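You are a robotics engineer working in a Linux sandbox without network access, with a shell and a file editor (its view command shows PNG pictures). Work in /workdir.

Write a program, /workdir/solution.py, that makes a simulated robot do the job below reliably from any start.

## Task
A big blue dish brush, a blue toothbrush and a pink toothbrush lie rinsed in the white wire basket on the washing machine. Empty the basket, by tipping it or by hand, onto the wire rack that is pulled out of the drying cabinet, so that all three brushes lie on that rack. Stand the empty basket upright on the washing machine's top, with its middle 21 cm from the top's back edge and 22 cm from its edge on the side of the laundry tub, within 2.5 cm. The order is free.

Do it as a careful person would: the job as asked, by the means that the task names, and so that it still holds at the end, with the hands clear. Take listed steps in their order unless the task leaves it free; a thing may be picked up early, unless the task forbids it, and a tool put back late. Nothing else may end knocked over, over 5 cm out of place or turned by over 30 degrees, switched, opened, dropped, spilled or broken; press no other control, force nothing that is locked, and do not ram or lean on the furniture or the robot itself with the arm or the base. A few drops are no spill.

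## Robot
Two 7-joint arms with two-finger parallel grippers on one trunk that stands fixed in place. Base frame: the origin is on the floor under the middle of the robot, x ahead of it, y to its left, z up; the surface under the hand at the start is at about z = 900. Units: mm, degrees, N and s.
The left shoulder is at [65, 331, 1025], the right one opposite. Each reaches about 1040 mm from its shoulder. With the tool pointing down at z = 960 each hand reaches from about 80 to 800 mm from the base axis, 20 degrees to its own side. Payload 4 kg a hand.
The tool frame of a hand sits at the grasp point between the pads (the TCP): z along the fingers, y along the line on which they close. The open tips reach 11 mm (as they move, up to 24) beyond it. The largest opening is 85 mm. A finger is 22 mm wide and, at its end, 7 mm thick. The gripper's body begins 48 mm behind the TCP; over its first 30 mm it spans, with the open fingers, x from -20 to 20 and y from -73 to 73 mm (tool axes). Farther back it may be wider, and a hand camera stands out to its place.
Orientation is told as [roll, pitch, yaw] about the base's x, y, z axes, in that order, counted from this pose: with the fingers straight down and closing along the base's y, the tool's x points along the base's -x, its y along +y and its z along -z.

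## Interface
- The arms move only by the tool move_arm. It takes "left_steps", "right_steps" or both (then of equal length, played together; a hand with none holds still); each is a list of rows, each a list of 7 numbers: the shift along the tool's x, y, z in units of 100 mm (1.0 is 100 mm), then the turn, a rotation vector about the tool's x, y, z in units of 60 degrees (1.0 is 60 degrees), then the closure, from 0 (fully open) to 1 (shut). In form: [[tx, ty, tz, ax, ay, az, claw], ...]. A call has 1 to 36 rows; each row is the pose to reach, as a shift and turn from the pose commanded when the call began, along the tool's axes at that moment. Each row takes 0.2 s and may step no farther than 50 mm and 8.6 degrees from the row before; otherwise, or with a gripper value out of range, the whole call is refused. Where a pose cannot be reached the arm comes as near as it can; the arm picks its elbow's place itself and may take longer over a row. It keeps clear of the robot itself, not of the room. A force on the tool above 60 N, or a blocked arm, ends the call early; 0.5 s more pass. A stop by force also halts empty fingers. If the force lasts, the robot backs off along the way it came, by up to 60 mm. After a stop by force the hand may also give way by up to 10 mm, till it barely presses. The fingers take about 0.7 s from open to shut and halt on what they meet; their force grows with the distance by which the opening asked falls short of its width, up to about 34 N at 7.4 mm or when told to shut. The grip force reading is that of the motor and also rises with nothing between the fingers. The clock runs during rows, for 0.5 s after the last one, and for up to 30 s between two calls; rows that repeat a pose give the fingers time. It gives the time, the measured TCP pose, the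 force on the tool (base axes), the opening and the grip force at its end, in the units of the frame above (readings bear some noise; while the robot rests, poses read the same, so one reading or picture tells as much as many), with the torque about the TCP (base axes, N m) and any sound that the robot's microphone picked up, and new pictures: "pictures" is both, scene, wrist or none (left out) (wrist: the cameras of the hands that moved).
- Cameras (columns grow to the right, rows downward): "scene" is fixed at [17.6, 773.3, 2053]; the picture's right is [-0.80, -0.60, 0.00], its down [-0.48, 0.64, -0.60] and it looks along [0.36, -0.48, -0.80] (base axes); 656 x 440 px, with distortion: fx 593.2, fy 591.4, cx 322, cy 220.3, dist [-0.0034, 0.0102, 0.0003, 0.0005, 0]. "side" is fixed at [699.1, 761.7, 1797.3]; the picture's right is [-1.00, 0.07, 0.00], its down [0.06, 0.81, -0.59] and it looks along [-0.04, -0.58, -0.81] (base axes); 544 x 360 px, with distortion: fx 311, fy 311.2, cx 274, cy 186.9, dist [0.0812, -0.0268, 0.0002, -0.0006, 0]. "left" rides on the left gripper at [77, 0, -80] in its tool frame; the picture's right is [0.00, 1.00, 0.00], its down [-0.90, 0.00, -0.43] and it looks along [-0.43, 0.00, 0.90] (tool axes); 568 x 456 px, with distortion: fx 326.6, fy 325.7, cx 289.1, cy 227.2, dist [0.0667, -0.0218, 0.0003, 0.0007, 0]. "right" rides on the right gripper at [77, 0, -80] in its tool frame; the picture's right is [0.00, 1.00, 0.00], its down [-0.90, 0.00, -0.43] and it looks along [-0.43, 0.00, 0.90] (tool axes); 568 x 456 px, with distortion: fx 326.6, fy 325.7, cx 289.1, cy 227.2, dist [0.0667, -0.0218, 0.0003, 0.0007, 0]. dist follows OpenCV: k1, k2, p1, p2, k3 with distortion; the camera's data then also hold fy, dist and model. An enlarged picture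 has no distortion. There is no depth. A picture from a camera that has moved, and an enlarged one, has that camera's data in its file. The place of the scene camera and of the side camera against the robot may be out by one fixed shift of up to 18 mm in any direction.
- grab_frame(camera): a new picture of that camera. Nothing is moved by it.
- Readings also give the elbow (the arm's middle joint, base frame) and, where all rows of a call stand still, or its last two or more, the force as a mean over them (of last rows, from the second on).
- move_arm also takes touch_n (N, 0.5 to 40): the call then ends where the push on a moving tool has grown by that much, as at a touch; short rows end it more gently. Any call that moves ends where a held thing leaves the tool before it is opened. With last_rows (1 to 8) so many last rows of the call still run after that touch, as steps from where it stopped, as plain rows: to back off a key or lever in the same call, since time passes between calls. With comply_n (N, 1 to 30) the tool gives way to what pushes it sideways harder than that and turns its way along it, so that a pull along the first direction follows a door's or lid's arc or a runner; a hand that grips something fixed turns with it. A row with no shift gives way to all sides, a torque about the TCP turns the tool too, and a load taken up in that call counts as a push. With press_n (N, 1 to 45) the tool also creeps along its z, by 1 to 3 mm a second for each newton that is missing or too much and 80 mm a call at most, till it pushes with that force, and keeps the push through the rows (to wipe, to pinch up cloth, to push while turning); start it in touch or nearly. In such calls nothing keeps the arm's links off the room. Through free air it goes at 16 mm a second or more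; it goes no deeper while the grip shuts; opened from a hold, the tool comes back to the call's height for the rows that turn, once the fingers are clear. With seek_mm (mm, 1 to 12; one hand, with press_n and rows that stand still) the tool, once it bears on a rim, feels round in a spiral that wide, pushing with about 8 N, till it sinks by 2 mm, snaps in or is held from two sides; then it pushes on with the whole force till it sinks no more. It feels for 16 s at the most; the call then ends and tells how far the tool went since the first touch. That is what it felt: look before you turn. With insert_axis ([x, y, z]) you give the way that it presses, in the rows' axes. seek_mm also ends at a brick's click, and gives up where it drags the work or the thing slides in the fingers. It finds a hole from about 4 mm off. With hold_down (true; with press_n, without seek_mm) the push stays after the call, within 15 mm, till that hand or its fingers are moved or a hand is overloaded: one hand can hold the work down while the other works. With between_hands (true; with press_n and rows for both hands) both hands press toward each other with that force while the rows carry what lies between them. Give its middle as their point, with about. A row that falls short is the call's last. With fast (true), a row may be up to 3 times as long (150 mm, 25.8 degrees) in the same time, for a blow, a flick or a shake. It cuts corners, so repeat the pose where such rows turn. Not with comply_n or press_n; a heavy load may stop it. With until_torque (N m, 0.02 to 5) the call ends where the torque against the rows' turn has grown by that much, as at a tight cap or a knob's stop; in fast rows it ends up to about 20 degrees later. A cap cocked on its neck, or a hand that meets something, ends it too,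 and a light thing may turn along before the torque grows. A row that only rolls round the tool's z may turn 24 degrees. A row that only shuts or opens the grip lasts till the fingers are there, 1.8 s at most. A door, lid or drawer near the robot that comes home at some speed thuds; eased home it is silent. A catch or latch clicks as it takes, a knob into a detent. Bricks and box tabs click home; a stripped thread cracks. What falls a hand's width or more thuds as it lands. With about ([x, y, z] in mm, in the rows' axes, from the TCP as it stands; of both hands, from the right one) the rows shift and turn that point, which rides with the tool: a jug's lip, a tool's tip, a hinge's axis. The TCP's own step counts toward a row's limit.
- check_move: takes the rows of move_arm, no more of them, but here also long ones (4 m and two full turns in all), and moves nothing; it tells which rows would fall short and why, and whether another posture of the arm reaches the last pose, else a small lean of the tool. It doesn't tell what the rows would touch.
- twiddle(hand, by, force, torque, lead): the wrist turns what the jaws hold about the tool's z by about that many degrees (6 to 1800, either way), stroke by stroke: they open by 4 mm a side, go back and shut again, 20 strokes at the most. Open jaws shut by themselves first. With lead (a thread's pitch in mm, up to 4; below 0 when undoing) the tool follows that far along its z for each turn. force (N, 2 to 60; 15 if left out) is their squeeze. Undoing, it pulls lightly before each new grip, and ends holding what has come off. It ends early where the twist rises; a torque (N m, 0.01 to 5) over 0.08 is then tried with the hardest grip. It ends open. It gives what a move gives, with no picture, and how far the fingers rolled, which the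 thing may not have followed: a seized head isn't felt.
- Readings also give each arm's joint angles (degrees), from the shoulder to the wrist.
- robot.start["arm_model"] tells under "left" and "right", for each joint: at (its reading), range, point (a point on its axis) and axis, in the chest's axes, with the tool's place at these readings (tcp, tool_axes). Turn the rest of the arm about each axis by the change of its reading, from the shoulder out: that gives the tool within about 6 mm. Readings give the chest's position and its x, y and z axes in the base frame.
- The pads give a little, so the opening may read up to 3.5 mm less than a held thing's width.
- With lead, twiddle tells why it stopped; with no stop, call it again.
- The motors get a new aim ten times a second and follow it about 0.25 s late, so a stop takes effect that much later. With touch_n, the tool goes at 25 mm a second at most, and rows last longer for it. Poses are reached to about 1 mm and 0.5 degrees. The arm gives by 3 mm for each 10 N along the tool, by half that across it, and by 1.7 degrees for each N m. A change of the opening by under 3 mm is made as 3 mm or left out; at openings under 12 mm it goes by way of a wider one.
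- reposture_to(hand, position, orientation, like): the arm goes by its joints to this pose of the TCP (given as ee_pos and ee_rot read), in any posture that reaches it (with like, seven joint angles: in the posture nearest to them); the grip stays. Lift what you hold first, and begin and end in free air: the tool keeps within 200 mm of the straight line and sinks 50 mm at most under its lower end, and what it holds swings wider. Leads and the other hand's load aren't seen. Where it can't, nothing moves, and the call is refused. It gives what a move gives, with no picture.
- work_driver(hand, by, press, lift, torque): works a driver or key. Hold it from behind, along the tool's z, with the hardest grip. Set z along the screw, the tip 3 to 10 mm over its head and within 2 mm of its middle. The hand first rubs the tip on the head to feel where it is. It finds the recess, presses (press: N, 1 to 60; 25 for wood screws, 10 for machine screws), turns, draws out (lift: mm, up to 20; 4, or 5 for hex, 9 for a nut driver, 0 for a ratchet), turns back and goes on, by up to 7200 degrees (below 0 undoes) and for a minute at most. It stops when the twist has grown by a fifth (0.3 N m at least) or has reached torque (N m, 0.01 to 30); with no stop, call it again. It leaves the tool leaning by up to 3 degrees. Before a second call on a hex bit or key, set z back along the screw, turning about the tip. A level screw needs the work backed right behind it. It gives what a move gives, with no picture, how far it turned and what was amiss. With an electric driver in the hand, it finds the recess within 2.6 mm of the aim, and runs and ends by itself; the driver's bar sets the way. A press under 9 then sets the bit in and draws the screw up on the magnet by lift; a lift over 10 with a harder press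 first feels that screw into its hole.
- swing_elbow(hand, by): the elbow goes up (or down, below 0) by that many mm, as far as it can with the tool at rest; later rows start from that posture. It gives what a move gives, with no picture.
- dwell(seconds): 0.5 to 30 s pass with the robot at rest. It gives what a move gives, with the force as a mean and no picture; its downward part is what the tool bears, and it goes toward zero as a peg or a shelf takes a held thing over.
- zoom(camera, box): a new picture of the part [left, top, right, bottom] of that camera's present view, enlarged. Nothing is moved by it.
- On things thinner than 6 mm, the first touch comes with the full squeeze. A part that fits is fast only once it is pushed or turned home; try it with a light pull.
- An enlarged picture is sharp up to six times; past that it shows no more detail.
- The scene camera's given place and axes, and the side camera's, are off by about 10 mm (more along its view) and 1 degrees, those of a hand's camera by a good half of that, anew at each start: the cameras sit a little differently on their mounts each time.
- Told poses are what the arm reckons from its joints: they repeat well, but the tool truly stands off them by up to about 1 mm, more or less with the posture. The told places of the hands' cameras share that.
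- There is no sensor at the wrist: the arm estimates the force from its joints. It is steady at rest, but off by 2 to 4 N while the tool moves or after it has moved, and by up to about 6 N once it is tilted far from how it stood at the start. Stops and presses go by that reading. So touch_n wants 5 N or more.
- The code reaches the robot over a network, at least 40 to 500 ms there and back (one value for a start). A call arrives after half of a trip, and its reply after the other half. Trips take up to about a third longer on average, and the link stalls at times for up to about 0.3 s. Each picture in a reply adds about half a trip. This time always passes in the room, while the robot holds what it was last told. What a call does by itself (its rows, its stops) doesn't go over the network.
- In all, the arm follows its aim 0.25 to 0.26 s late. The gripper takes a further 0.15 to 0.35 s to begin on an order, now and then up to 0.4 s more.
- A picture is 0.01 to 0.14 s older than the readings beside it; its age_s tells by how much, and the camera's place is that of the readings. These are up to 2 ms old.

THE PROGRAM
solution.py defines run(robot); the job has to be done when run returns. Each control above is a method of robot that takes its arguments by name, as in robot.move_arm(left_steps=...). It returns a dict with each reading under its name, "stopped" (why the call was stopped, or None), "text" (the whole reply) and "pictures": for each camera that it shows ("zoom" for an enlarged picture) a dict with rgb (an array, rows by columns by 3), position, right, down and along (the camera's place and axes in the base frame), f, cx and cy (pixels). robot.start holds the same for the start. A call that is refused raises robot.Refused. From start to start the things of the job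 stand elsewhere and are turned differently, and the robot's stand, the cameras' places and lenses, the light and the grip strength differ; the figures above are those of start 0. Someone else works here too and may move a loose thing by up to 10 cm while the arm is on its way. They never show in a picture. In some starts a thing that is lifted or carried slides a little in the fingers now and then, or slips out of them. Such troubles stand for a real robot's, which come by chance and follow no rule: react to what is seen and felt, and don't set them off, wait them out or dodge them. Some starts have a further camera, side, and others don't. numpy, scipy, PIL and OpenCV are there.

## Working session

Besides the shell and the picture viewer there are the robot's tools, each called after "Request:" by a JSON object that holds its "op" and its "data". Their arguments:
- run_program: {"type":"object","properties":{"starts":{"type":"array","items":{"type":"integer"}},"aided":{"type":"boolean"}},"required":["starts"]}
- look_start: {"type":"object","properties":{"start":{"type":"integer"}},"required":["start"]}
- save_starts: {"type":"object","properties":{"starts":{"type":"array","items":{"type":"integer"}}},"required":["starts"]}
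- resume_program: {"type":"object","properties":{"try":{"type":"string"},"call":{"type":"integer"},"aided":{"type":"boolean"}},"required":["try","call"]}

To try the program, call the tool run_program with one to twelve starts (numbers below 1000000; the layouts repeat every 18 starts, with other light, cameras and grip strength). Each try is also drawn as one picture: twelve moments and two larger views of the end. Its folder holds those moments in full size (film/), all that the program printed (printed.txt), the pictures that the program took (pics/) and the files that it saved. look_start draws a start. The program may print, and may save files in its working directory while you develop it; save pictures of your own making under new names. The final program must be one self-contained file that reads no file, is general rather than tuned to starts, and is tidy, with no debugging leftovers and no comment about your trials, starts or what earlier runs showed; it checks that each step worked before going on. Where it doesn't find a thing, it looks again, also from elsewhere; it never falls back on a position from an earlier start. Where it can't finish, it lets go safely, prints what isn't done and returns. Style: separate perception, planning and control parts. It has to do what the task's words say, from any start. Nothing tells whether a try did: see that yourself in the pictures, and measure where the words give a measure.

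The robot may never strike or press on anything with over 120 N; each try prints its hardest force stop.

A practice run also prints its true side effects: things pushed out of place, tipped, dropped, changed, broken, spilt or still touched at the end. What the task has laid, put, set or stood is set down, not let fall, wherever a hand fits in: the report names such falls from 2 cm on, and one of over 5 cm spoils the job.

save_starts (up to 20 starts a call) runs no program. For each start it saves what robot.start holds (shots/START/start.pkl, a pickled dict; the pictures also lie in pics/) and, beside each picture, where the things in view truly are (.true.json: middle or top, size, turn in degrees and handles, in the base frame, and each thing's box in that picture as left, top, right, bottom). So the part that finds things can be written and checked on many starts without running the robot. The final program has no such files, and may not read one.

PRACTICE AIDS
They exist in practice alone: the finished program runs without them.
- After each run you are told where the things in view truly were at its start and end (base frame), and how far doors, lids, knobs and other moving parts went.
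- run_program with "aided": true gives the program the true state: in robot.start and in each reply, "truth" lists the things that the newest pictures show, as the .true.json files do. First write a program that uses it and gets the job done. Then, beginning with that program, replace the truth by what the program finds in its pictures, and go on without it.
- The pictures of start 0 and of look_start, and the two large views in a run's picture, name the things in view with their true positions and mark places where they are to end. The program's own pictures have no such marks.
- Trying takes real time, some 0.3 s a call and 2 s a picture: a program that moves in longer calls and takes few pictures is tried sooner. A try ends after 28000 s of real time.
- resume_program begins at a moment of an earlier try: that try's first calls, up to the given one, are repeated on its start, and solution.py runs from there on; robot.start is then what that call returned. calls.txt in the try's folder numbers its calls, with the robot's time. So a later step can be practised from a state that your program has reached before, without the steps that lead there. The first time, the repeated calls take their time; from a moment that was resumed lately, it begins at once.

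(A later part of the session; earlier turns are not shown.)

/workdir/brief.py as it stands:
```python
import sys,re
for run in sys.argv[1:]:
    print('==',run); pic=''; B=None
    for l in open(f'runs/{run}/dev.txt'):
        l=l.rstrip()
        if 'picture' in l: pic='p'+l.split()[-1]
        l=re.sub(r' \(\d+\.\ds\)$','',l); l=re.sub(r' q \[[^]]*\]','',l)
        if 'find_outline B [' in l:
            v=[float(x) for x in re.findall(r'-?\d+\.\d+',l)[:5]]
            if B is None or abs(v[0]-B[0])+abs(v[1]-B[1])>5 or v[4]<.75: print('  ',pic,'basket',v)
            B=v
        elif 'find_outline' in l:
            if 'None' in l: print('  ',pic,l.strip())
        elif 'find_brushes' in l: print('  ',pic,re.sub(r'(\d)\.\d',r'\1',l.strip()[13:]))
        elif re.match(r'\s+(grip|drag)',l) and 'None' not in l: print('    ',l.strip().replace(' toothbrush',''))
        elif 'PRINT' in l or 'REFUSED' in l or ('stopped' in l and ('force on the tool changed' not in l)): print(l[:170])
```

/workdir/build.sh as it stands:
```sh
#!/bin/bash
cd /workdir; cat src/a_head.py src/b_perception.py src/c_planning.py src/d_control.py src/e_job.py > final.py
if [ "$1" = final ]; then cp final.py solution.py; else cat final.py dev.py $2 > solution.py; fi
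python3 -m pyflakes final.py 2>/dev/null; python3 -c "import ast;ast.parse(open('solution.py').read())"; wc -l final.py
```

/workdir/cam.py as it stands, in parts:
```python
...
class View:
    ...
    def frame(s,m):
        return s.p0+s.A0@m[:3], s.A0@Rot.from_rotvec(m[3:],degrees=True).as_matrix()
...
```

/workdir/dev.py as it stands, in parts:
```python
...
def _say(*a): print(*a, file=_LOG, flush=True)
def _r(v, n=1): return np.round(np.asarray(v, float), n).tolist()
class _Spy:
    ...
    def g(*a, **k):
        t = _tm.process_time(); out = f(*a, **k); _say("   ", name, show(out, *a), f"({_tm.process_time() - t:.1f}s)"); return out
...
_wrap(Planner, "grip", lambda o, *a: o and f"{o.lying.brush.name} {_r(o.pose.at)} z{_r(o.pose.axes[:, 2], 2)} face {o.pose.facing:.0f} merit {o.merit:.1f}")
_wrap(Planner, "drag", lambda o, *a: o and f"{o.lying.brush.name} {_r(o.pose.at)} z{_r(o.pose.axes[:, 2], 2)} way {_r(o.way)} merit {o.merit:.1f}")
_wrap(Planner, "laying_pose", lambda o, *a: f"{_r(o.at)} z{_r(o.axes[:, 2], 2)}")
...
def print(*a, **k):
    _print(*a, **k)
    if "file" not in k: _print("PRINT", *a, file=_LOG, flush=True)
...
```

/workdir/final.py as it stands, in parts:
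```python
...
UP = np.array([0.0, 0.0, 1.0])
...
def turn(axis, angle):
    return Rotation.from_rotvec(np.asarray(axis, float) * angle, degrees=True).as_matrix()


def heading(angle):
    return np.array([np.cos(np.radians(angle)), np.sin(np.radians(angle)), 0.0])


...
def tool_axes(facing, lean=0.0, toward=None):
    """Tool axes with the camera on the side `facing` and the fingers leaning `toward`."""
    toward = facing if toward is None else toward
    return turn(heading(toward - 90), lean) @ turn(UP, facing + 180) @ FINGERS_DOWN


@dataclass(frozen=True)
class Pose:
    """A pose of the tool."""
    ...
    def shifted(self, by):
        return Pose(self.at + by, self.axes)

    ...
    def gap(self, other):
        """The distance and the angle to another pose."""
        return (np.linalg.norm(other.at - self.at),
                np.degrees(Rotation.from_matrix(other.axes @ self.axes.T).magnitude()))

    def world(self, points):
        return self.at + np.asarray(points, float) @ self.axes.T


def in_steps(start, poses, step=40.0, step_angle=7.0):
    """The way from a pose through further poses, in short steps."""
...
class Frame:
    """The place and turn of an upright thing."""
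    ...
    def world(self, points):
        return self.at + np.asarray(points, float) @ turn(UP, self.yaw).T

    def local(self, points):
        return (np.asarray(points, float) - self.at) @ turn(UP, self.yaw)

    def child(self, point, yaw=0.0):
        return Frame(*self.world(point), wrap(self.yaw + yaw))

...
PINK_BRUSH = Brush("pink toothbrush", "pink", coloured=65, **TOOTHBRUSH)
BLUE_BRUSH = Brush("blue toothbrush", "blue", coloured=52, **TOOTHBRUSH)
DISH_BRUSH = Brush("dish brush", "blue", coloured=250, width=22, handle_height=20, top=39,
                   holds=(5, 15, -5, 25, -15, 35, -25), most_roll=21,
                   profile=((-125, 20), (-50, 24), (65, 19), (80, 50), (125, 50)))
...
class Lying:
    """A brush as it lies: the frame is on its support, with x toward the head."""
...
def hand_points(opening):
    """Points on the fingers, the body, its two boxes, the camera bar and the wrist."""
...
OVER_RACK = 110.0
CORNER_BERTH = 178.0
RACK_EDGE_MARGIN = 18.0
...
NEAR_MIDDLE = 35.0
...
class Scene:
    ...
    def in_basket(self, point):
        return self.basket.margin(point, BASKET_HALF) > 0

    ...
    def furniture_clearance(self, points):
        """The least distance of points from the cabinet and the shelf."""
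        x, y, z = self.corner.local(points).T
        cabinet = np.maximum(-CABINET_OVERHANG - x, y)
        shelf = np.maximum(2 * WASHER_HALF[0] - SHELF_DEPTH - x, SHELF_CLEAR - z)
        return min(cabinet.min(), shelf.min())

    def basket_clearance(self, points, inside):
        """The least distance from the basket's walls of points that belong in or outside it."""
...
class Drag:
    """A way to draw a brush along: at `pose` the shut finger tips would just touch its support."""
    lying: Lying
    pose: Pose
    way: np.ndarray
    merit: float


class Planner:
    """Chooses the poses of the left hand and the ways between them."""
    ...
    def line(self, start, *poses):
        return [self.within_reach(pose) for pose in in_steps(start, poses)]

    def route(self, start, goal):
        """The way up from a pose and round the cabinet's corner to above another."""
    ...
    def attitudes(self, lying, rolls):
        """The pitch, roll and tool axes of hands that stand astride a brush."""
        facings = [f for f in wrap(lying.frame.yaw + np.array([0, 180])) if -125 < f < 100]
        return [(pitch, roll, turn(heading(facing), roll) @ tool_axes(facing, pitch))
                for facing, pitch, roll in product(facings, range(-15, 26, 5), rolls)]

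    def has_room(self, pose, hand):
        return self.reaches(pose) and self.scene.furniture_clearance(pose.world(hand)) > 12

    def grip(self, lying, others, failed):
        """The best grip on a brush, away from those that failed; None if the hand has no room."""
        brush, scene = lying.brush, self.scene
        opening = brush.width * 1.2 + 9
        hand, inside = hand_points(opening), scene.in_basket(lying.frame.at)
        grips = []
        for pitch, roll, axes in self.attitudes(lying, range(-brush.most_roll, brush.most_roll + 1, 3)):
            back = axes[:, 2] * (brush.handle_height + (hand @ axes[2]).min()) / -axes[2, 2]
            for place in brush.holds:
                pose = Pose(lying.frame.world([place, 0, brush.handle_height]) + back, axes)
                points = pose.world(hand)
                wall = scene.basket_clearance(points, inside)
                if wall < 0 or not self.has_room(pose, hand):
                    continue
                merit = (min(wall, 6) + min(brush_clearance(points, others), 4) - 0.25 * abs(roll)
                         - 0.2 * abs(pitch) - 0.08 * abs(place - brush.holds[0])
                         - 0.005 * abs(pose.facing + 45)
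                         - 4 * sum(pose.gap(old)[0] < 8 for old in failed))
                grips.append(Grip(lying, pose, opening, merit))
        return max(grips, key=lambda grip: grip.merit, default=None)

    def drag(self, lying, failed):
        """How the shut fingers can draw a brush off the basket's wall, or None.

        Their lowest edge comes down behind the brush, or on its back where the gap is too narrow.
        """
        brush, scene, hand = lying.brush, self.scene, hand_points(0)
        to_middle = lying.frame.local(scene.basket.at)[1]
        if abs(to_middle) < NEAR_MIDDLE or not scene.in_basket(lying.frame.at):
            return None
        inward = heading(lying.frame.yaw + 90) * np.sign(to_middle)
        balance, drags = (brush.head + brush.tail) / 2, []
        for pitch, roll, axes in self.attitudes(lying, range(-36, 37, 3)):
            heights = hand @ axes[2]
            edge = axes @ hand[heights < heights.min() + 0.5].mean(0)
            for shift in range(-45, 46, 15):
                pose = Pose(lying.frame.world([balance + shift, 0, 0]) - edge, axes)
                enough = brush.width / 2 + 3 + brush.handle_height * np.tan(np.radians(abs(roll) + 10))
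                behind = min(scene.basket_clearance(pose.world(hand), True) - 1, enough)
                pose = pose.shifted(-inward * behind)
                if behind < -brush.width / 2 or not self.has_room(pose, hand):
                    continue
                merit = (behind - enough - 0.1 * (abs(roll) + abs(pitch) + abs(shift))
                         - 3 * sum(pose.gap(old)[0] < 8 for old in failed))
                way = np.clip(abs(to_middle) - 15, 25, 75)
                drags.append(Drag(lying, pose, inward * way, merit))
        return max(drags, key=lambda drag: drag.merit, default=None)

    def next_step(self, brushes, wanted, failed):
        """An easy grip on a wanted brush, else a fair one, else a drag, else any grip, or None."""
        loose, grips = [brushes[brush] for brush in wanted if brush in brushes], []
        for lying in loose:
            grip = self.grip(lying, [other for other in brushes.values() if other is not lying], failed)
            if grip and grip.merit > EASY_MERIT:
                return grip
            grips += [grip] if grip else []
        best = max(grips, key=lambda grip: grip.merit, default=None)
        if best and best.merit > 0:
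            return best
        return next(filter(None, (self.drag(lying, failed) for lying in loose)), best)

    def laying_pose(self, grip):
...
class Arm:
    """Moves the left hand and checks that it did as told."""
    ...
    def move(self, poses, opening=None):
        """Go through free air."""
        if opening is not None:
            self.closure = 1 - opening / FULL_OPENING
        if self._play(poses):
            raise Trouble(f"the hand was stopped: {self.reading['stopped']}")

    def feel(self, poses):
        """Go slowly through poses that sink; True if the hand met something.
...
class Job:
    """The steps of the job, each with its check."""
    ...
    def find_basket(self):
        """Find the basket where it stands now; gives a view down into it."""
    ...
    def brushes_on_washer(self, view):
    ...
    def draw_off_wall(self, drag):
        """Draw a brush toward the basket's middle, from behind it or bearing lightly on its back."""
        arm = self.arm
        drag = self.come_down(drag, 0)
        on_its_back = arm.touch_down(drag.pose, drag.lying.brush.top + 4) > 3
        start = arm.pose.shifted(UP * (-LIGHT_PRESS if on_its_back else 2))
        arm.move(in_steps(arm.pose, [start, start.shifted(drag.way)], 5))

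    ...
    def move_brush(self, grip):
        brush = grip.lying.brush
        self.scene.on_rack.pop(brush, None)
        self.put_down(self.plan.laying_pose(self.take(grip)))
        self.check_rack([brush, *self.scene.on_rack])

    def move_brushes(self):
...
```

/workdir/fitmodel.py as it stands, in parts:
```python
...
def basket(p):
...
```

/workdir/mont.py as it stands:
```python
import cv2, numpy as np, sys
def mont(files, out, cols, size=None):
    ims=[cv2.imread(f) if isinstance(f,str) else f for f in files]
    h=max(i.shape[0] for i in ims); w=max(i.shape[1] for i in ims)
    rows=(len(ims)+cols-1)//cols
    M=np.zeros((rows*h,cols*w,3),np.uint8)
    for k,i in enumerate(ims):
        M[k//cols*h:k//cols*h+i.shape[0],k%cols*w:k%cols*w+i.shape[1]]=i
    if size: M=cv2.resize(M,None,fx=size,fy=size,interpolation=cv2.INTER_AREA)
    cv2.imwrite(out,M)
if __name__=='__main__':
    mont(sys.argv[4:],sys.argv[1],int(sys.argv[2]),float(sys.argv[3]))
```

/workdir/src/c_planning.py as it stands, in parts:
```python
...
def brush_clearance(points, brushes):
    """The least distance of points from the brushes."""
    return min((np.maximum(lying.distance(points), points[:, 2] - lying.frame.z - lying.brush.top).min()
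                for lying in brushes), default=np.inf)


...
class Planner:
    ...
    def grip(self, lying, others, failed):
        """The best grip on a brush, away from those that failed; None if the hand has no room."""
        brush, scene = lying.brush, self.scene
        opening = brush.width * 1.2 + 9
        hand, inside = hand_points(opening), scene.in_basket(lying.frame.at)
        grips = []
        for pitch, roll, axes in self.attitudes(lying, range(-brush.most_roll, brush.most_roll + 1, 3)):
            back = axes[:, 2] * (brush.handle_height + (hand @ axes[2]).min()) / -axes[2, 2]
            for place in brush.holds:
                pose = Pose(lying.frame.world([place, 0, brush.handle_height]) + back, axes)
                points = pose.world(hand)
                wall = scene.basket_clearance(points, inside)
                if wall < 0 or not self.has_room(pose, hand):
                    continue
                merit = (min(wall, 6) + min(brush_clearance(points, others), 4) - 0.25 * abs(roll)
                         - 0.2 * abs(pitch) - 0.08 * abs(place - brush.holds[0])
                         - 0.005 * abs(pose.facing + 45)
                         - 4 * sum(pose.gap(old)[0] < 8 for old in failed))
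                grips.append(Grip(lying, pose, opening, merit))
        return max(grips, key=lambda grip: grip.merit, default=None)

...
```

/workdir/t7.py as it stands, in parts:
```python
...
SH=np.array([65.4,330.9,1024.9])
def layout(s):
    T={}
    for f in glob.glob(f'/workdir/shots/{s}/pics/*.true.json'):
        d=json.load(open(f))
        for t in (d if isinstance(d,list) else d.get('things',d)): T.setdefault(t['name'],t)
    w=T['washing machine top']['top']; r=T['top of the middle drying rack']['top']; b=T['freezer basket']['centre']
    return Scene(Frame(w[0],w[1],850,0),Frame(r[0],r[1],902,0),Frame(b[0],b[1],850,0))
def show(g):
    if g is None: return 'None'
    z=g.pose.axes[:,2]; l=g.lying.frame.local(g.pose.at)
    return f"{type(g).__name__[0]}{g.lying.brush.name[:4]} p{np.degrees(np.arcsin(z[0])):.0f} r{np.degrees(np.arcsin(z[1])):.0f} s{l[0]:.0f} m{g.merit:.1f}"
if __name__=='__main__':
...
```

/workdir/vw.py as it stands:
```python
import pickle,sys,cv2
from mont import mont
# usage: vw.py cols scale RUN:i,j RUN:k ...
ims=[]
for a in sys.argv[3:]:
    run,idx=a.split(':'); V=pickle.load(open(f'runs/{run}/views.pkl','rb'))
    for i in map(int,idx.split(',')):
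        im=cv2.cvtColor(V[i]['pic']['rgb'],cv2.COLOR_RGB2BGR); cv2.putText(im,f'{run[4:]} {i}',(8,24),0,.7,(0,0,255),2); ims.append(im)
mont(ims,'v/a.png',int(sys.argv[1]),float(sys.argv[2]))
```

```bash
cd /workdir && python3 - <<'EOF'
def sub(path, old, new):
    s=open(path).read(); assert s.count(old)==1,(path,old,s.count(old)); open(path,'w').write(s.replace(old,new))
A,B,C,D,E=[f'src/{n}.py' for n in ('a_head','b_perception','c_planning','d_control','e_job')]
sub(C,'''    """A way to draw a brush along: at `pose` the shut finger tips would just touch its support."""
    lying: Lying
    pose: Pose
    way: np.ndarray
    merit: float
''','''    """A way to draw a brush along: at `pose` the shut finger tips would just touch its support.

    The places of the poses in `path` count from there.
    """
    lying: Lying
    pose: Pose
    path: list
''')
s=open(C).read()
i=s.index('    def drag('); j=s.index('    def next_step(')
s=s[:i]+'''    def drag(self, lying, failed):
        """How the shut fingers can draw a brush off the basket's wall, or None.

        Their lowest edge comes down behind the brush, or on its back where the gap is too narrow.
        """
        brush, scene, hand = lying.brush, self.scene, hand_points(0)
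        to_middle = lying.frame.local(scene.basket.at)[1]
        if abs(to_middle) < NEAR_MIDDLE or not scene.in_basket(lying.frame.at):
            return None
        inward = heading(lying.frame.yaw + 90) * np.sign(to_middle)
        balance, choices = (brush.head + brush.tail) / 2, []
        for pitch, roll, axes in self.attitudes(lying, range(-36, 37, 3)):
            heights = hand @ axes[2]
            edge = hand[heights < heights.min() + 0.5].mean(0)
            enough = brush.width / 2 + 3 + brush.handle_height * np.tan(np.radians(abs(roll) + 10))
            for shift in range(-45, 46, 15):
                pose = Pose(lying.frame.world([balance + shift, 0, 0]) - axes @ edge, axes)
                behind = min(scene.basket_clearance(pose.world(hand), True) - 1, enough)
                pose = pose.shifted(-inward * behind)
                if behind > -brush.width / 3 and self.has_room(pose, hand):
                    merit = (behind - enough - 0.1 * (abs(roll) + abs(pitch) + abs(shift))
                             - 3 * tries_near(pose, failed))
                    choices.append((merit, pose, edge, roll))
        if not choices:
            return None
        _, pose, edge, roll = max(choices, key=lambda choice: choice[0])
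        way = inward * min(abs(to_middle) - 10, 80)
        return Drag(lying, pose, self.drag_path(pose, edge, roll, way))

    def drag_path(self, start, edge, roll, way):
        """Poses that take an edge of the fingers along a way, leaning less as the far wall nears."""
        hand, path = hand_points(0), []
        leans = [turn(heading(start.facing), -roll * share) @ start.axes
                 for share in np.linspace(0, 1, 11)]
        for share in np.linspace(0.2, 1, 5):
            poses = [Pose(start.world(edge) + way * share - axes @ edge, axes) for axes in leans]
            best = max(poses, key=lambda pose: self.scene.basket_clearance(pose.world(hand), True))
            path.append(best.shifted(-start.at))
        return path

'''+s[j:]
s=s.replace('''@dataclass(frozen=True)
class Grip:''','''def tries_near(pose, failed):
    return sum(pose.gap(old)[0] < 8 for old in failed)


@dataclass(frozen=True)
class Grip:''').replace('- 4 * sum(pose.gap(old)[0] < 8 for old in failed))','- 4 * tries_near(pose, failed))')
open(C,'w').write(s)
sub(E,'''[start, start.shifted(drag.way)], 5))''','''[start] + [pose.shifted(start.at) for pose in drag.path], 5, 2))''')
sub('dev.py','''way {_r(o.way)} merit {o.merit:.1f}''','''way {_r(o.path[-1].at)} z{_r(o.path[-1].axes[:, 2], 2)}''')
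sub('t7.py',"m{g.merit:.1f}","m{getattr(g,'merit',0):.1f}")
EOF
./build.sh dev; cat > t9.py <<'EOF'
exec(open('t7.py').read().split("if __name__")[0])
for s in (0,10):
  for b,x,y,yaw in((PINK_BRUSH,-62,-88,0),(PINK_BRUSH,30,-75,0),(PINK_BRUSH,27,-82,14),(PINK_BRUSH,-62,55,0),(DISH_BRUSH,0,71,0),(DISH_BRUSH,40,-71,0)):
        sc=layout(s); P=Planner(sc,SH); g=P.next_step({b:Lying(b,sc.basket.child([x,y,6],yaw))},[b],[])
        if isinstance(g,Drag):
            ps=in_steps(g.pose,[p.shifted(g.pose.at) for p in g.path],5,2); h=hand_points(0)
            print(s,b.name[:4],x,y,show(g),[round(np.degrees(np.arcsin(p.axes[1,2]))) for p in g.path],'wall',[round(sc.basket_clearance(p.world(h),True)) for p in ps[::2]],'low',np.ptp([p.world(h)[:,2].min() for p in ps]).round(1),'furn',round(min(sc.furniture_clearance(p.world(h)) for p in ps)),all(map(P.reaches,ps)))
        else: print(s,b.name[:4],x,y,show(g))
EOF
python3 t9.py
```

```text
1281 final.py
0 pink -62 -88 Dpink p0 r-30 s34 m0.0 [-30, -27, -21, -12, -6] wall [5, 13, 22, 25, 26, 29, 31, 30, 34] low 0.1 furn 94 True
0 pink 30 -75 Dpink p10 r-29 s41 m0.0 [-29, -27, -24, -21, -15] wall [5, 14, 19, 22, 21, 21, 21, 20] low 0.0 furn 79 False
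0 pink 27 -82 Dpink p12 r-30 s43 m0.0 [-27, -21, -18, -12, -5] wall [6, 13, 14, 15, 20, 21, 24, 26, 28] low 0.0 furn 80 False
0 pink -62 55 Dpink p0 r24 s34 m0.0 [24, 24, 22, 19, 14] wall [10, 19, 26, 29, 30, 32] low 0.0 furn 94 True
0 dish 0 71 Ddish p0 r30 s0 m0.0 [30, 27, 24, 18, 15] wall [5, 13, 19, 23, 28, 28, 30, 31] low 0.0 furn 84 True
0 dish 40 -71 Ddish p5 r-30 s9 m0.0 [-30, -27, -24, -18, -15] wall [5, 13, 19, 23, 26, 28, 30, 30] low 0.0 furn 80 False
10 pink -62 -88 Dpink p0 r-30 s34 m0.0 [-30, -27, -21, -12, -6] wall [5, 13, 22, 25, 26, 29, 31, 30, 34] low 0.1 furn 21 True
10 pink 30 -75 Dpink p10 r-32 s41 m0.0 [-32, -26, -23, -20, -16] wall [5, 14, 20, 20, 21, 20, 20, 20] low 0.0 furn 22 False
10 pink 27 -82 Dpink p12 r-30 s43 m0.0 [-27, -21, -18, -12, -5] wall [6, 13, 14, 15, 20, 21, 24, 26, 28] low 0.0 furn 23 False
10 pink -62 55 Dpink p0 r15 s34 m0.0 [15, 15, 15, 13, 9] wall [6, 14, 24, 31, 34, 35] low 0.0 furn -14 True
10 dish 0 71 None
10 dish 40 -71 Ddish p10 r-29 s7 m0.0 [-29, -27, -24, -18, -15] wall [5, 13, 18, 22, 23, 27, 30, 30] low 0.0 furn 22 True
```

```bash
cd /workdir && python3 - <<'EOF'
def sub(path, old, new):
    s=open(path).read(); assert s.count(old)==1,(path,old,s.count(old)); open(path,'w').write(s.replace(old,new))
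A,B,C,D,E=[f'src/{n}.py' for n in ('a_head','b_perception','c_planning','d_control','e_job')]
s=open(C).read()
i=s.index('    def drag_path('); j=s.index('    def next_step(')
s=s[:i]+'''    def drag_path(self, start, edge, roll, way):
        """Poses that take an edge of the fingers along a way, leaning less as the far wall nears.

        None if there is no room for the hand on that way.
        """
        def room(pose):
            points = pose.world(hand)
            return min(self.scene.basket_clearance(points, True),
                       self.scene.furniture_clearance(points) - FURNITURE_BERTH)

        hand = hand_points(0)
        leans = [turn(heading(start.facing), -roll * share) @ start.axes
                 for share in np.linspace(0, 1, 11)]
        path = [max((Pose(start.world(edge) + way * share - axes @ edge, axes) for axes in leans), key=room)
                for share in np.linspace(0.2, 1, 5)]
        return [pose.shifted(-start.at) for pose in path] if min(map(room, path)) > 0 else None

'''+s[j:]
open(C,'w').write(s)
sub(C,'''        way = inward * min(abs(to_middle) - 10, 80)
        return Drag(lying, pose, self.drag_path(pose, edge, roll, way))
''','''        path = self.drag_path(pose, edge, roll, inward * min(abs(to_middle) - 10, 80))
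        return path and Drag(lying, pose, path)
''')
sub(C,'furniture_clearance(pose.world(hand)) > 12','furniture_clearance(pose.world(hand)) > FURNITURE_BERTH')
sub(C,'''CORNER_BERTH =''','''FURNITURE_BERTH = 12.0
CORNER_BERTH =''')
EOF
./build.sh dev; python3 t9.py
cat > x3.py <<'EOF'

Arm.shoulder = np.array([65.4, 330.9, 1024.9])
def shove(job, brush, side, to_y, view=None):
    """push a brush to a wall with the shut fingers (test set-up)"""
    sc, arm = job.scene, job.arm
    l = job.brushes_on_washer(job.find_basket())[brush]
    y = sc.basket.local(l.frame.at)[1]
    c = l.frame.world([(brush.head + brush.tail) / 2 + (25 if brush is DISH_BRUSH else 0), 0, 0]); n = heading(sc.basket.yaw + 90) * side
    h = hand_points(0); gap = brush.width / 2 + 2
    def at(p, roll):
        axes = turn(heading(sc.basket.yaw), roll * side) @ tool_axes(sc.basket.yaw, 10)
        pose = Pose(p, axes); w = pose.world(h); low = w[w[:, 2] < w[:, 2].min() + 12]
        return pose.shifted(UP * (p[2] + 2 - w[:, 2].min()) - n * ((low - p) @ n).max())
    a = at(c - n * (gap + 3), 3); b = at(c + n * (abs(to_y - y) - gap), 24)
    arm.move(job.plan.route(arm.pose, a), 0); arm.feel(job.plan.line(arm.pose, a)); arm.move(in_steps(a, [b], 4, 2))
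    arm.move(in_steps(b, [b.shifted(-n * 8 + UP * 8)]))
def run(robot):
    robot = _Spy(robot)
    try:
        job = Job(robot); sc = job.scene; arm = job.arm
        sc.washer, sc.rack, sc.basket = Frame(826, 299, 850, .3), Frame(470.4, -287, 902, .4), Frame(727, 360, 850, .4)
        job.offset = np.array([-6.1, -1.9, 5.9, 0.4, 0.3, 0.2])
        SETUP(job)
        job.move_brushes()
    finally: _pk.dump(_VIEWS, open("views.pkl", "wb"))
def SETUP(job):
    shove(job, DISH_BRUSH, 1, 72); shove(job, PINK_BRUSH, -1, -90)
EOF
./build.sh dev x3.py; head -20 runs/010_start18/dev.txt | cut -c1-140
```

```text
1288 final.py
0 pink -62 -88 Dpink p0 r-30 s34 m0.0 [-30, -27, -21, -12, -6] wall [5, 13, 22, 25, 26, 29, 31, 30, 34] low 0.1 furn 94 True
0 pink 30 -75 Dpink p10 r-29 s41 m0.0 [-29, -27, -24, -21, -15] wall [5, 14, 19, 22, 21, 21, 21, 20] low 0.0 furn 79 False
0 pink 27 -82 Dpink p12 r-30 s43 m0.0 [-27, -21, -18, -12, -5] wall [6, 13, 14, 15, 20, 21, 24, 26, 28] low 0.0 furn 80 False
0 pink -62 55 Dpink p0 r24 s34 m0.0 [24, 24, 22, 19, 14] wall [10, 19, 26, 29, 30, 32] low 0.0 furn 94 True
0 dish 0 71 Ddish p0 r30 s0 m0.0 [30, 27, 24, 18, 15] wall [5, 13, 19, 23, 28, 28, 30, 31] low 0.0 furn 84 True
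0 dish 40 -71 Ddish p5 r-30 s9 m0.0 [-30, -27, -24, -18, -15] wall [5, 13, 19, 23, 26, 28, 30, 30] low 0.0 furn 80 False
10 pink -62 -88 Dpink p0 r-30 s34 m0.0 [-30, -27, -21, -12, -6] wall [5, 13, 22, 25, 26, 29, 31, 30, 34] low 0.1 furn 21 True
10 pink 30 -75 Dpink p10 r-32 s41 m0.0 [-32, -26, -23, -20, -16] wall [5, 14, 20, 20, 21, 20, 20, 20] low 0.0 furn 22 False
10 pink 27 -82 Dpink p12 r-30 s43 m0.0 [-27, -21, -18, -12, -5] wall [6, 13, 14, 15, 20, 21, 24, 26, 28] low 0.0 furn 23 False
10 pink -62 55 Dpink p0 r15 s34 m0.0 [12, 10, 8, 6, 3] wall [3, 8, 12, 17, 23] low 0.0 furn 18 True
10 dish 0 71 None
10 dish 40 -71 Ddish p10 r-29 s7 m0.0 [-29, -27, -24, -18, -15] wall [5, 13, 18, 22, 23, 27, 30, 30] low 0.0 furn 22 True
1288 final.py
1 repo 0  t 3.7 [357.2, 289.4, 1194.6] [0.0, 0.0, 0.0] w 85.3 F [-0.3, -0.4, -0.4] q [-101.0, -22.0, -71.0, 79.0, -22.0, 107.0, -155.0] 
2 repo 0  t 12.4 [429.8, 300.1, 1200.6] [0.0, 49.9, 179.9] w 85.3 F [-0.3, -0.1, 0.0] q [-11.0, -26.0, -11.0, 116.0, -6.0, 40.0, 2.0] 
3 picture 0
    find_outline W [814.8, 297.0, 850.0] 0.7 s0.84 v0.94 [-0.0, 1.7, 3.7, 0.1, 0.1, -0.0] (2.7s)
4 move 16  t 19.2 [376.1, -66.2, 1128.9] [0.0, 39.9, 105.7] w 85.3 F [0.2, -1.4, -0.8] q [27.0, 4.0, -12.0, 100.0, -30.0, 46.0, 52.0] 
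5 picture 1
6 move 13  t 22.9 [376.9, -206.7, 1080.6] [12.9, 7.5, -178.6] w 85.3 F [-1.3, -1.1, -1.1] q [66.0, 33.0, 13.0, 57.0, -8.0, 76.0, -55.0] 
7 picture 2
8 move 20  t 27.8 [377.2, -205.3, 1080.1] [-9.5, 3.4, 50.3] w 85.3 F [-0.5, 0.8, 0.3] q [54.0, 38.0, -13.0, 48.0, 8.0, 85.0, 66.0] 
9 picture 3
    find_outline R [470.4, -287.4, 902.4] 0.3 s0.92 v0.61 [-6.1, -2.1, 6.6, 0.4, 0.3, 0.2] (3.5s)
10 move 21  t 36.5 [536.3, 222.0, 1126.3] [-0.7, 40.7, 166.5] w 85.3 F [0.7, 0.6, 0.6] q [17.0, -2.0, 4.0, 108.0, 1.0, 34.0, -0.0] 
11 move 6  t 39.1 [681.0, 379.9, 1180.1] [-0.3, 45.0, 179.9] w 85.3 F [1.0, 0.1, 0.0] q [3.0, 13.0, 13.0, 84.0, -14.0, 39.0, 16.0] 
12 picture 4
    find_outline B [727.0, 359.6, 853.5] 0.3 s0.88 v0.74 [-6.1, -2.1, 6.6, 0.4, 0.3, 0.2] (4.4s)
13 move 4  t 46.2 [667.1, 359.8, 1149.4] [0.1, 24.9, -179.5] w 85.3 F [1.0, -0.1, 1.0] q [6.0, 23.0, 17.0, 64.0, -10.0, 69.0, 9.0] 
14 picture 5
    find_outline B [727.1, 360.0, 853.2] 0.4 s0.88 v0.89 [-6.1, -2.1, 6.6, 0.4, 0.3, 0.2] (1.2s)
    find_brushes dish [728.6, 392.6, 856.0] 0.7 | pink [666.8, 328.3, 856.0] 0.6 | blue [736.3, 353.8, 856.0] 1.7 (1.1s)
    grip dish brush [733.6, 392.1, 881.0] z[-0.0, 0.1, -0.99] face 1 merit 8.5 (0.4s)
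```

```bash
cd /workdir && python3 - <<'EOF'
s=open('x3.py').read()
s=s[:s.index('def SETUP')]+'''def SETUP(job):
    shove(job, DISH_BRUSH, 1, 72)
    br = job.brushes_on_washer(job.find_basket())
    job.move_brush(job.plan.next_step(br, [BLUE_BRUSH], []))
    shove(job, PINK_BRUSH, -1, -90)
    _say("SETUP DONE")
'''
open('x3.py','w').write(s)
EOF
./build.sh dev x3.py
```

```text
1288 final.py
```

Request:
{"op": "resume_program", "data": {"try": "010_start18", "call": 13}}

```text
start 18: the program crashed; ended at 90 s after 17 calls; force stops 0; side effects: toothbrush mug toothbrush2 is still touched; picture: runs/015_start18/film.png
truly, at the start (base frame, mm): dish brush middle [727.0, 396.0, 876.0], turned 0.0 degrees; top of the middle drying rack top [470.0, -285.0, 900.0], turned -90.0 degrees; toothbrush middle [697.0, 331.0, 864.0], turned 0.0 degrees; toothbrush middle [767.0, 356.0, 864.0], turned 0.0 degrees; freezer basket middle [727.0, 361.0, 935.0], turned -90.0 degrees; washing machine top top [825.0, 300.0, 850.0], turned -90.0 degrees; middle drying rack middle [470.0, -285.0, 896.0], slid to 360.0 (shut 0.0, open 360.0); washing machine start button middle [544.0, 45.0, 760.0], slid to -0.0 (shut 0.0, open 2.0); washing machine power button middle [544.0, 150.0, 760.0], slid to -0.0 (shut 0.0, open 2.0)
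truly, at the end (base frame, mm): dish brush middle [726.0, 428.0, 876.0], turned -5.0 degrees; top of the middle drying rack top [470.0, -285.0, 900.0], turned -90.0 degrees; toothbrush middle [697.0, 331.0, 864.0], turned 0.0 degrees; toothbrush middle [766.0, 352.0, 864.0], turned 1.0 degrees; freezer basket middle [727.0, 361.0, 935.0], turned -90.0 degrees; washing machine top top [825.0, 300.0, 850.0], turned -90.0 degrees; washing machine soap drawer middle [627.0, 486.0, 770.0], slid to 0.0 (shut 0.0, open 200.0); washing machine program dial middle [536.0, 305.0, 776.0], turned to 0.0 degrees (shut 0.0, open 315.0)
truly, parts that move: middle drying rack slides from 0 (shut) to 360 (open) mm: 360 at the start, 360 to 360 on the way, 360 at the end; washing machine start button slides from 0 (shut) to 2 (open) mm: -0 at the start, -0 to -0 on the way, -0 at the end; washing machine power button slides from 0 (shut) to 2 (open) mm: -0 at the start, -0 to -0 on the way, -0 at the end; washing machine program dial turns from 0 (shut) to 315 (open) degrees: 0 at the start, 0 to 0 on the way, 0 at the end; drying cabinet door turns from 0 (shut) to 86 (open) degrees: 86 at the start, 86 to 86 on the way, 86 at the end; washing machine soap drawer slides from 0 (shut) to 200 (open) mm: 0 at the start, 0 to 0 on the way, 0 at the end
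Traceback (most recent call last):
  File "solution.py", line 1355, in run
    SETUP(job)
    ~~~~~^^^^^
  File "solution.py", line 1361, in SETUP
    job.move_brush(job.plan.next_step(br, [BLUE_BRUSH], []))
    ~~~~~~~~~~~~~~^^^^^^^^^^^^^^^^^^^^^^^^^^^^^^^^^^^^^^^^^^
  File "solution.py", line 1177, in move_brush
    self.put_down(self.plan.laying_pose(self.take(grip)))
                                        ~~~~~~~~~^^^^^^
  File "solution.py", line 1157, in take
    raise Trouble(f"the fingers touched {above:.0f} mm too high at the {name}")
<run_path>.Trouble: the fingers touched 7 mm too high at the blue toothbrush
```

```bash
cd /workdir && cut -c1-195 runs/015_start18/dev.txt | sed 's/ q \[[^]]*\]//' | head -70; python3 vw.py 2 0.9 015_start18:0,1,2,3
```

```text
1 move 2  t 47.2 [666.9, 359.7, 1150.8] [0.1, 24.9, -179.5] w 85.3 F [1.1, -0.2, 0.8] 
2 picture 0
    find_outline B [726.9, 360.2, 853.8] 0.4 s0.87 v0.89 [-6.1, -1.9, 5.9, 0.4, 0.3, 0.2] (1.5s)
    find_brushes dish [727.9, 393.0, 856.0] 0.8 | pink [666.8, 328.3, 856.0] 1.4 | blue [736.2, 353.9, 856.0] 1.5 (1.1s)
3 move 4  t 52.8 [753.0, 368.5, 1110.6] [-3.8, 17.9, 179.7] w 0.0 F [0.4, 0.6, -0.2] 
4 move 6 T t 62.9 [754.0, 368.2, 885.0] [-3.2, 10.3, 179.9] w 0.0 F [0.4, 0.6, 2.0] stopped in row 6 (left hand): the force on the tool changed 
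5 move 2 T t 63.9 [753.3, 367.7, 884.7] [-2.9, 10.0, 179.5] w 0.0 F [0.4, 1.1, 3.2] 
6 move 11  t 66.8 [752.3, 402.2, 883.1] [-24.5, 9.1, 176.3] w 0.0 F [2.1, 0.9, 1.2] 
7 move 1  t 67.6 [753.1, 395.6, 891.7] [-24.4, 9.0, 176.4] w 0.0 F [-0.1, 1.4, 0.1] 
8 move 11  t 70.5 [665.8, 359.7, 1149.8] [0.1, 25.2, -179.7] w 85.3 F [0.4, -0.2, 0.6] 
9 picture 1
    find_outline B [726.7, 360.2, 854.2] 0.4 s0.86 v0.89 [-6.1, -1.9, 5.9, 0.4, 0.3, 0.2] (1.4s)
    find_brushes dish [727.5, 424.6, 856.0] -2.6 | pink [665.3, 327.9, 856.0] 1.0 | blue [734.7, 349.9, 856.0] 2.8 (1.1s)
    grip blue toothbrush [744.7, 350.4, 879.4] z[0.0, 0.0, -1.0] face 3 merit 2.1 (0.1s)
10 move 5  t 76.1 [745.3, 351.5, 1110.4] [0.4, 16.1, -177.2] w 27.2 F [-0.3, 0.0, 0.7] 
11 move 3 T t 79.2 [745.2, 349.6, 1049.7] [0.4, 10.9, -176.9] w 27.2 F [0.2, -0.9, 1.2] 
12 picture 2
    sideways_error -0.25 (0.0s)
13 move 3 T t 84.7 [744.7, 351.3, 934.5] [-0.2, 1.9, -177.0] w 27.2 F [-0.8, 0.1, 1.2] 
14 picture 3
    sideways_error 0.25 (0.0s)
15 move 1  t 85.9 [745.1, 349.9, 924.9] [0.1, 0.2, -177.5] w 27.2 F [-0.7, 0.7, 0.3] 
16 move 1 T t 88.2 [743.8, 351.0, 888.0] [0.1, -0.2, -177.2] w 27.2 F [0.0, 0.3, 0.9] 
17 move 14 T t 90.3 [744.1, 351.0, 886.3] [0.1, -0.3, -177.2] w 27.2 F [-0.5, 0.2, 2.0] stopped in row 7 (left hand): the force on the tool changed 
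```

View /workdir/v/a.png

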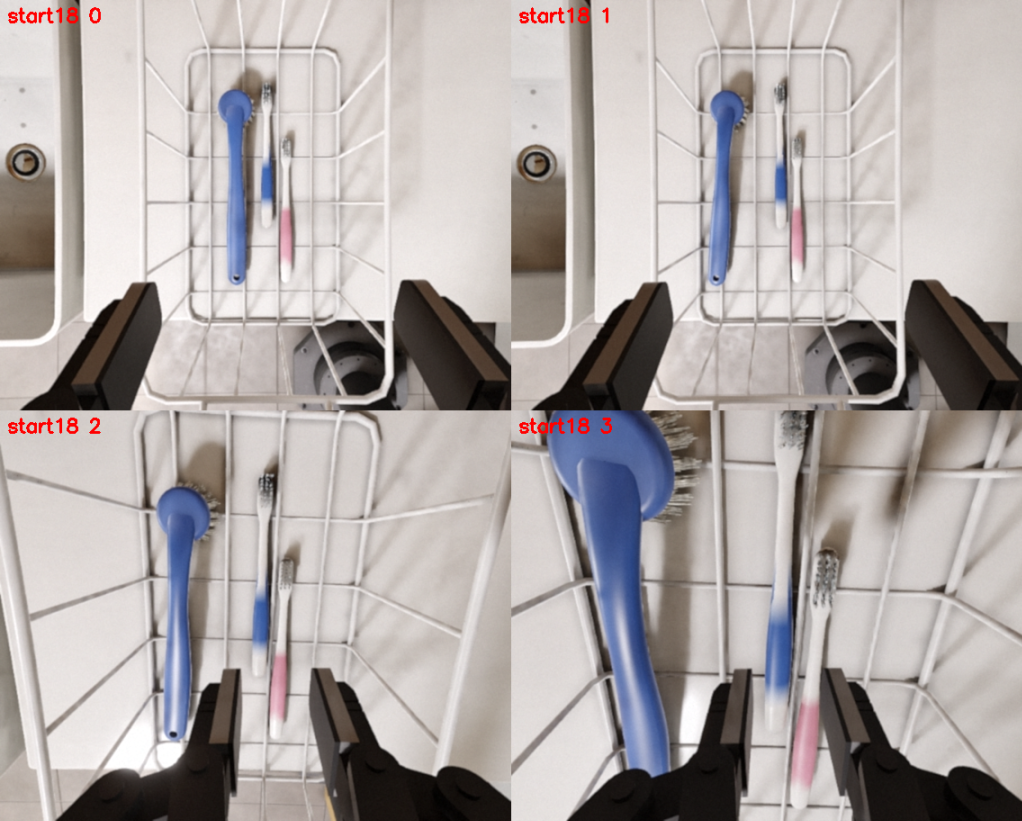

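```bash
cd /workdir && python3 - <<'EOF'
s=open('x3.py').read()
s=s[:s.index('def SETUP')]+'''def SETUP(job):
    shove(job, DISH_BRUSH, 1, 74)
    br = job.brushes_on_washer(job.find_basket())
    job.move_brush(job.plan.next_step(br, [PINK_BRUSH], []))
    shove(job, BLUE_BRUSH, -1, -90)
    _say("SETUP DONE")
'''
open('x3.py','w').write(s)
def sub(path, old, new):
    s=open(path).read(); assert s.count(old)==1,(path,old,s.count(old)); open(path,'w').write(s.replace(old,new))
sub('src/c_planning.py','''min(wall, 6) + min(brush_clearance(points, others), 4) - 0.25 * abs(roll)''','''min(wall, 6) + min(2 * brush_clearance(points, others), 4) - 0.25 * abs(roll)''')
EOF
./build.sh dev x3.py
```

```text
1288 final.py
```

Request:
{"op": "resume_program", "data": {"try": "010_start18", "call": 13}}

```text
start 18: the program ran to its end; ended at 288 s after 92 calls; force stops 0; side effects: none; picture: runs/016_start18/film.png
truly, at the start (base frame, mm): dish brush middle [727.0, 396.0, 876.0], turned 0.0 degrees; top of the middle drying rack top [470.0, -285.0, 900.0], turned -90.0 degrees; toothbrush middle [697.0, 331.0, 864.0], turned 0.0 degrees; toothbrush middle [767.0, 356.0, 864.0], turned 0.0 degrees; freezer basket middle [727.0, 361.0, 935.0], turned -90.0 degrees; washing machine top top [825.0, 300.0, 850.0], turned -90.0 degrees; middle drying rack middle [470.0, -285.0, 896.0], slid to 360.0 (shut 0.0, open 360.0); washing machine start button middle [544.0, 45.0, 760.0], slid to -0.0 (shut 0.0, open 2.0); washing machine power button middle [544.0, 150.0, 760.0], slid to -0.0 (shut 0.0, open 2.0)
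truly, at the end (base frame, mm): dish brush middle [299.0, -219.0, 920.0], turned -88.0 degrees; top of the middle drying rack top [470.0, -285.0, 900.0], turned -90.0 degrees; toothbrush middle [370.0, -248.0, 908.0], turned -89.0 degrees; toothbrush middle [406.0, -248.0, 908.0], turned -91.0 degrees; freezer basket middle [727.0, 362.0, 935.0], turned -89.0 degrees; washing machine top top [825.0, 300.0, 850.0], turned -90.0 degrees; middle drying rack middle [470.0, -285.0, 896.0], slid to 359.9 (shut 0.0, open 360.0)
truly, parts that move: middle drying rack slides from 0 (shut) to 360 (open) mm: 360 at the start, 359.9 to 360 on the way, 359.9 at the end; washing machine start button slides from 0 (shut) to 2 (open) mm: -0 at the start, -0 to -0 on the way, -0 at the end; washing machine power button slides from 0 (shut) to 2 (open) mm: -0 at the start, -0 to -0 on the way, -0 at the end; washing machine program dial turns from 0 (shut) to 315 (open) degrees: 0 at the start, 0 to 0 on the way, 0 at the end; washing machine soap drawer slides from 0 (shut) to 200 (open) mm: 0 at the start, 0 to 0 on the way, 0 at the end; drying cabinet door turns from 0 (shut) to 86 (open) degrees: 86 at the start, 86 to 86 on the way, 86 at the end; washing machine drum turns from 0 (shut) to 120 (open) degrees: 0 at the start, 0 to 0 on the way, 0 at the end
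```

```bash
cd /workdir && python3 brief.py 016_start18; sed -n '/SETUP DONE/,$p' runs/016_start18/dev.txt | grep -A16 ' drag [db]' | cut -c1-135 | sed 's/ q \[.*//' | grep -v picture
```

```text
== 016_start18
   p0 basket [726.9, 360.2, 853.8, 0.4, 0.88]
   p0 dish [728, 392, 856] 0 | pink [666, 328, 856] 0 | blue [735, 353, 856] 1
   p1 dish [726, 426, 856] -2 | pink [664, 328, 856] 1 | blue [735, 351, 856] 1
     grip pink [654.8, 329.0, 880.4] z[0.0, -0.05, -1.0] face 2 merit 7.2
   p4 pink [370, -217, 902] -89
   p5 dish [725, 424, 856] -0 | blue [735, 348, 856] 2
   p6 dish [725, 424, 856] -0 | blue [719, 277, 856] -4
     drag dish brush [726.0, 435.1, 880.1] z[0.0, 0.5, -0.87] way [-0.4, -50.4, 0.7] z[0.0, 0.26, -0.97]
   p9 dish [734, 368, 856] 26 | blue [719, 277, 856] -4
     grip dish brush [739.1, 370.2, 878.6] z[0.0, 0.0, -1.0] face 27 merit 9.6
   p12 dish [298, -220, 902] -89 | pink [370, -217, 902] -88
   p13 blue [718, 279, 856] -4
     drag blue [699.7, 283.0, 880.8] z[-0.12, -0.49, -0.86] way [4.2, 62.7, 0.6] z[-0.09, -0.2, -0.98]
   p16 basket [727.2, 363.6, 854.2, 1.4, 0.93]
   p16 blue [723, 322, 856] -2
     grip blue [733.1, 324.5, 881.4] z[-0.0, -0.1, -0.99] face -2 merit 2.7
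   p19 dish [298, -221, 902] -89 | pink [370, -217, 902] -89 | blue [407, -219, 902] -91
    drag dish brush [726.0, 435.1, 880.1] z[0.0, 0.5, -0.87] way [-0.4, -50.4, 0.7] z[0.0, 0.26, -0.97] (0.6s)
35 move 7  t 149.4 [725.8, 435.5, 1111.6] [-31.9, 10.5, 179.6] w 0.0 F [0.8, 1.6, 1.3]
36 move 2 T t 153.2 [725.1, 435.8, 1050.3] [-31.1, 4.5, 179.6] w 0.0 F [1.5, 1.6, 2.4]
    sideways_error -1.5 (0.0s)
38 move 3 T t 158.8 [725.1, 434.3, 934.6] [-30.0, -0.4, 179.4] w 0.0 F [1.8, 0.7, 1.1]
    sideways_error -1.0 (0.0s)
40 move 1  t 159.9 [726.3, 434.1, 925.7] [-30.0, 0.0, 179.4] w 0.0 F [2.0, 0.8, 1.7]
41 move 1 T t 160.8 [725.9, 434.4, 922.8] [-30.0, 0.0, 179.4] w 0.0 F [2.4, 0.8, 1.6]
42 move 36 T t 165.3 [726.0, 434.5, 905.7] [-29.9, 0.0, 179.4] w 0.0 F [0.1, -0.3, 2.0]
43 move 15  t 169.2 [725.8, 383.4, 905.6] [-14.8, 0.2, 179.8] w 0.0 F [0.6, 1.0, 0.3]
44 move 11  t 172.1 [666.8, 357.4, 1149.2] [0.0, 25.1, -179.7] w 85.3 F [1.5, 0.9, 0.4]
    find_outline B [726.9, 357.4, 853.9] 0.9 s0.89 v0.89 [-6.1, -1.9, 5.9, 0.4, 0.3, 0.2] (1.5s)
    find_brushes dish [734.7, 368.0, 856.0] 26.6 | blue [719.4, 277.0, 856.0] -4.5 (1.1s)
    grip dish brush [739.1, 370.2, 878.6] z[0.0, 0.0, -1.0] face 27 merit 9.6 (0.6s)
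--
    drag blue toothbrush [699.7, 283.0, 880.8] z[-0.12, -0.49, -0.86] way [4.2, 62.7, 0.6] z[-0.09, -0.2, -0.98] (0.4s)
65 move 8  t 225.6 [699.7, 282.9, 1110.8] [29.1, 11.0, 173.3] w 0.0 F [-0.4, 1.9, -1.9]
66 move 3 T t 228.7 [700.1, 281.8, 1050.2] [29.8, 4.3, 173.4] w 0.0 F [0.2, -0.3, -0.5]
    sideways_error 1.5 (0.0s)
68 move 3 T t 234.2 [698.8, 283.4, 935.9] [30.3, -4.1, 173.4] w 0.0 F [0.5, 0.3, 0.2]
    sideways_error 0.75 (0.0s)
70 move 1  t 235.3 [700.4, 283.7, 925.4] [30.4, -4.6, 173.4] w 0.0 F [0.9, 0.3, 0.0]
71 move 1 T t 237.0 [699.5, 284.1, 896.8] [30.0, -4.6, 173.1] w 0.0 F [0.1, 1.4, -0.3]
72 move 20 T t 240.0 [699.7, 283.5, 889.4] [29.9, -4.2, 173.1] w 0.0 F [0.1, 0.2, 0.4]
73 move 16  t 243.9 [703.6, 346.3, 889.4] [12.1, -4.1, 175.0] w 0.0 F [0.6, -1.4, 0.3]
74 move 11  t 246.9 [666.3, 358.2, 1150.4] [-0.1, 25.0, -179.6] w 85.3 F [0.5, -1.0, 1.8]
    find_outline B [727.2, 363.6, 854.2] 1.4 s0.93 v0.88 [-6.1, -1.9, 5.9, 0.4, 0.3, 0.2] (1.7s)
    find_brushes blue [723.0, 322.7, 856.0] -2.2 (1.1s)
    grip blue toothbrush [733.1, 324.5, 881.4] z[-0.0, -0.1, -0.99] face -2 merit 2.7 (0.1s)
```

```bash
cd /workdir
./build.sh dev
```

```text
1288 final.py
```

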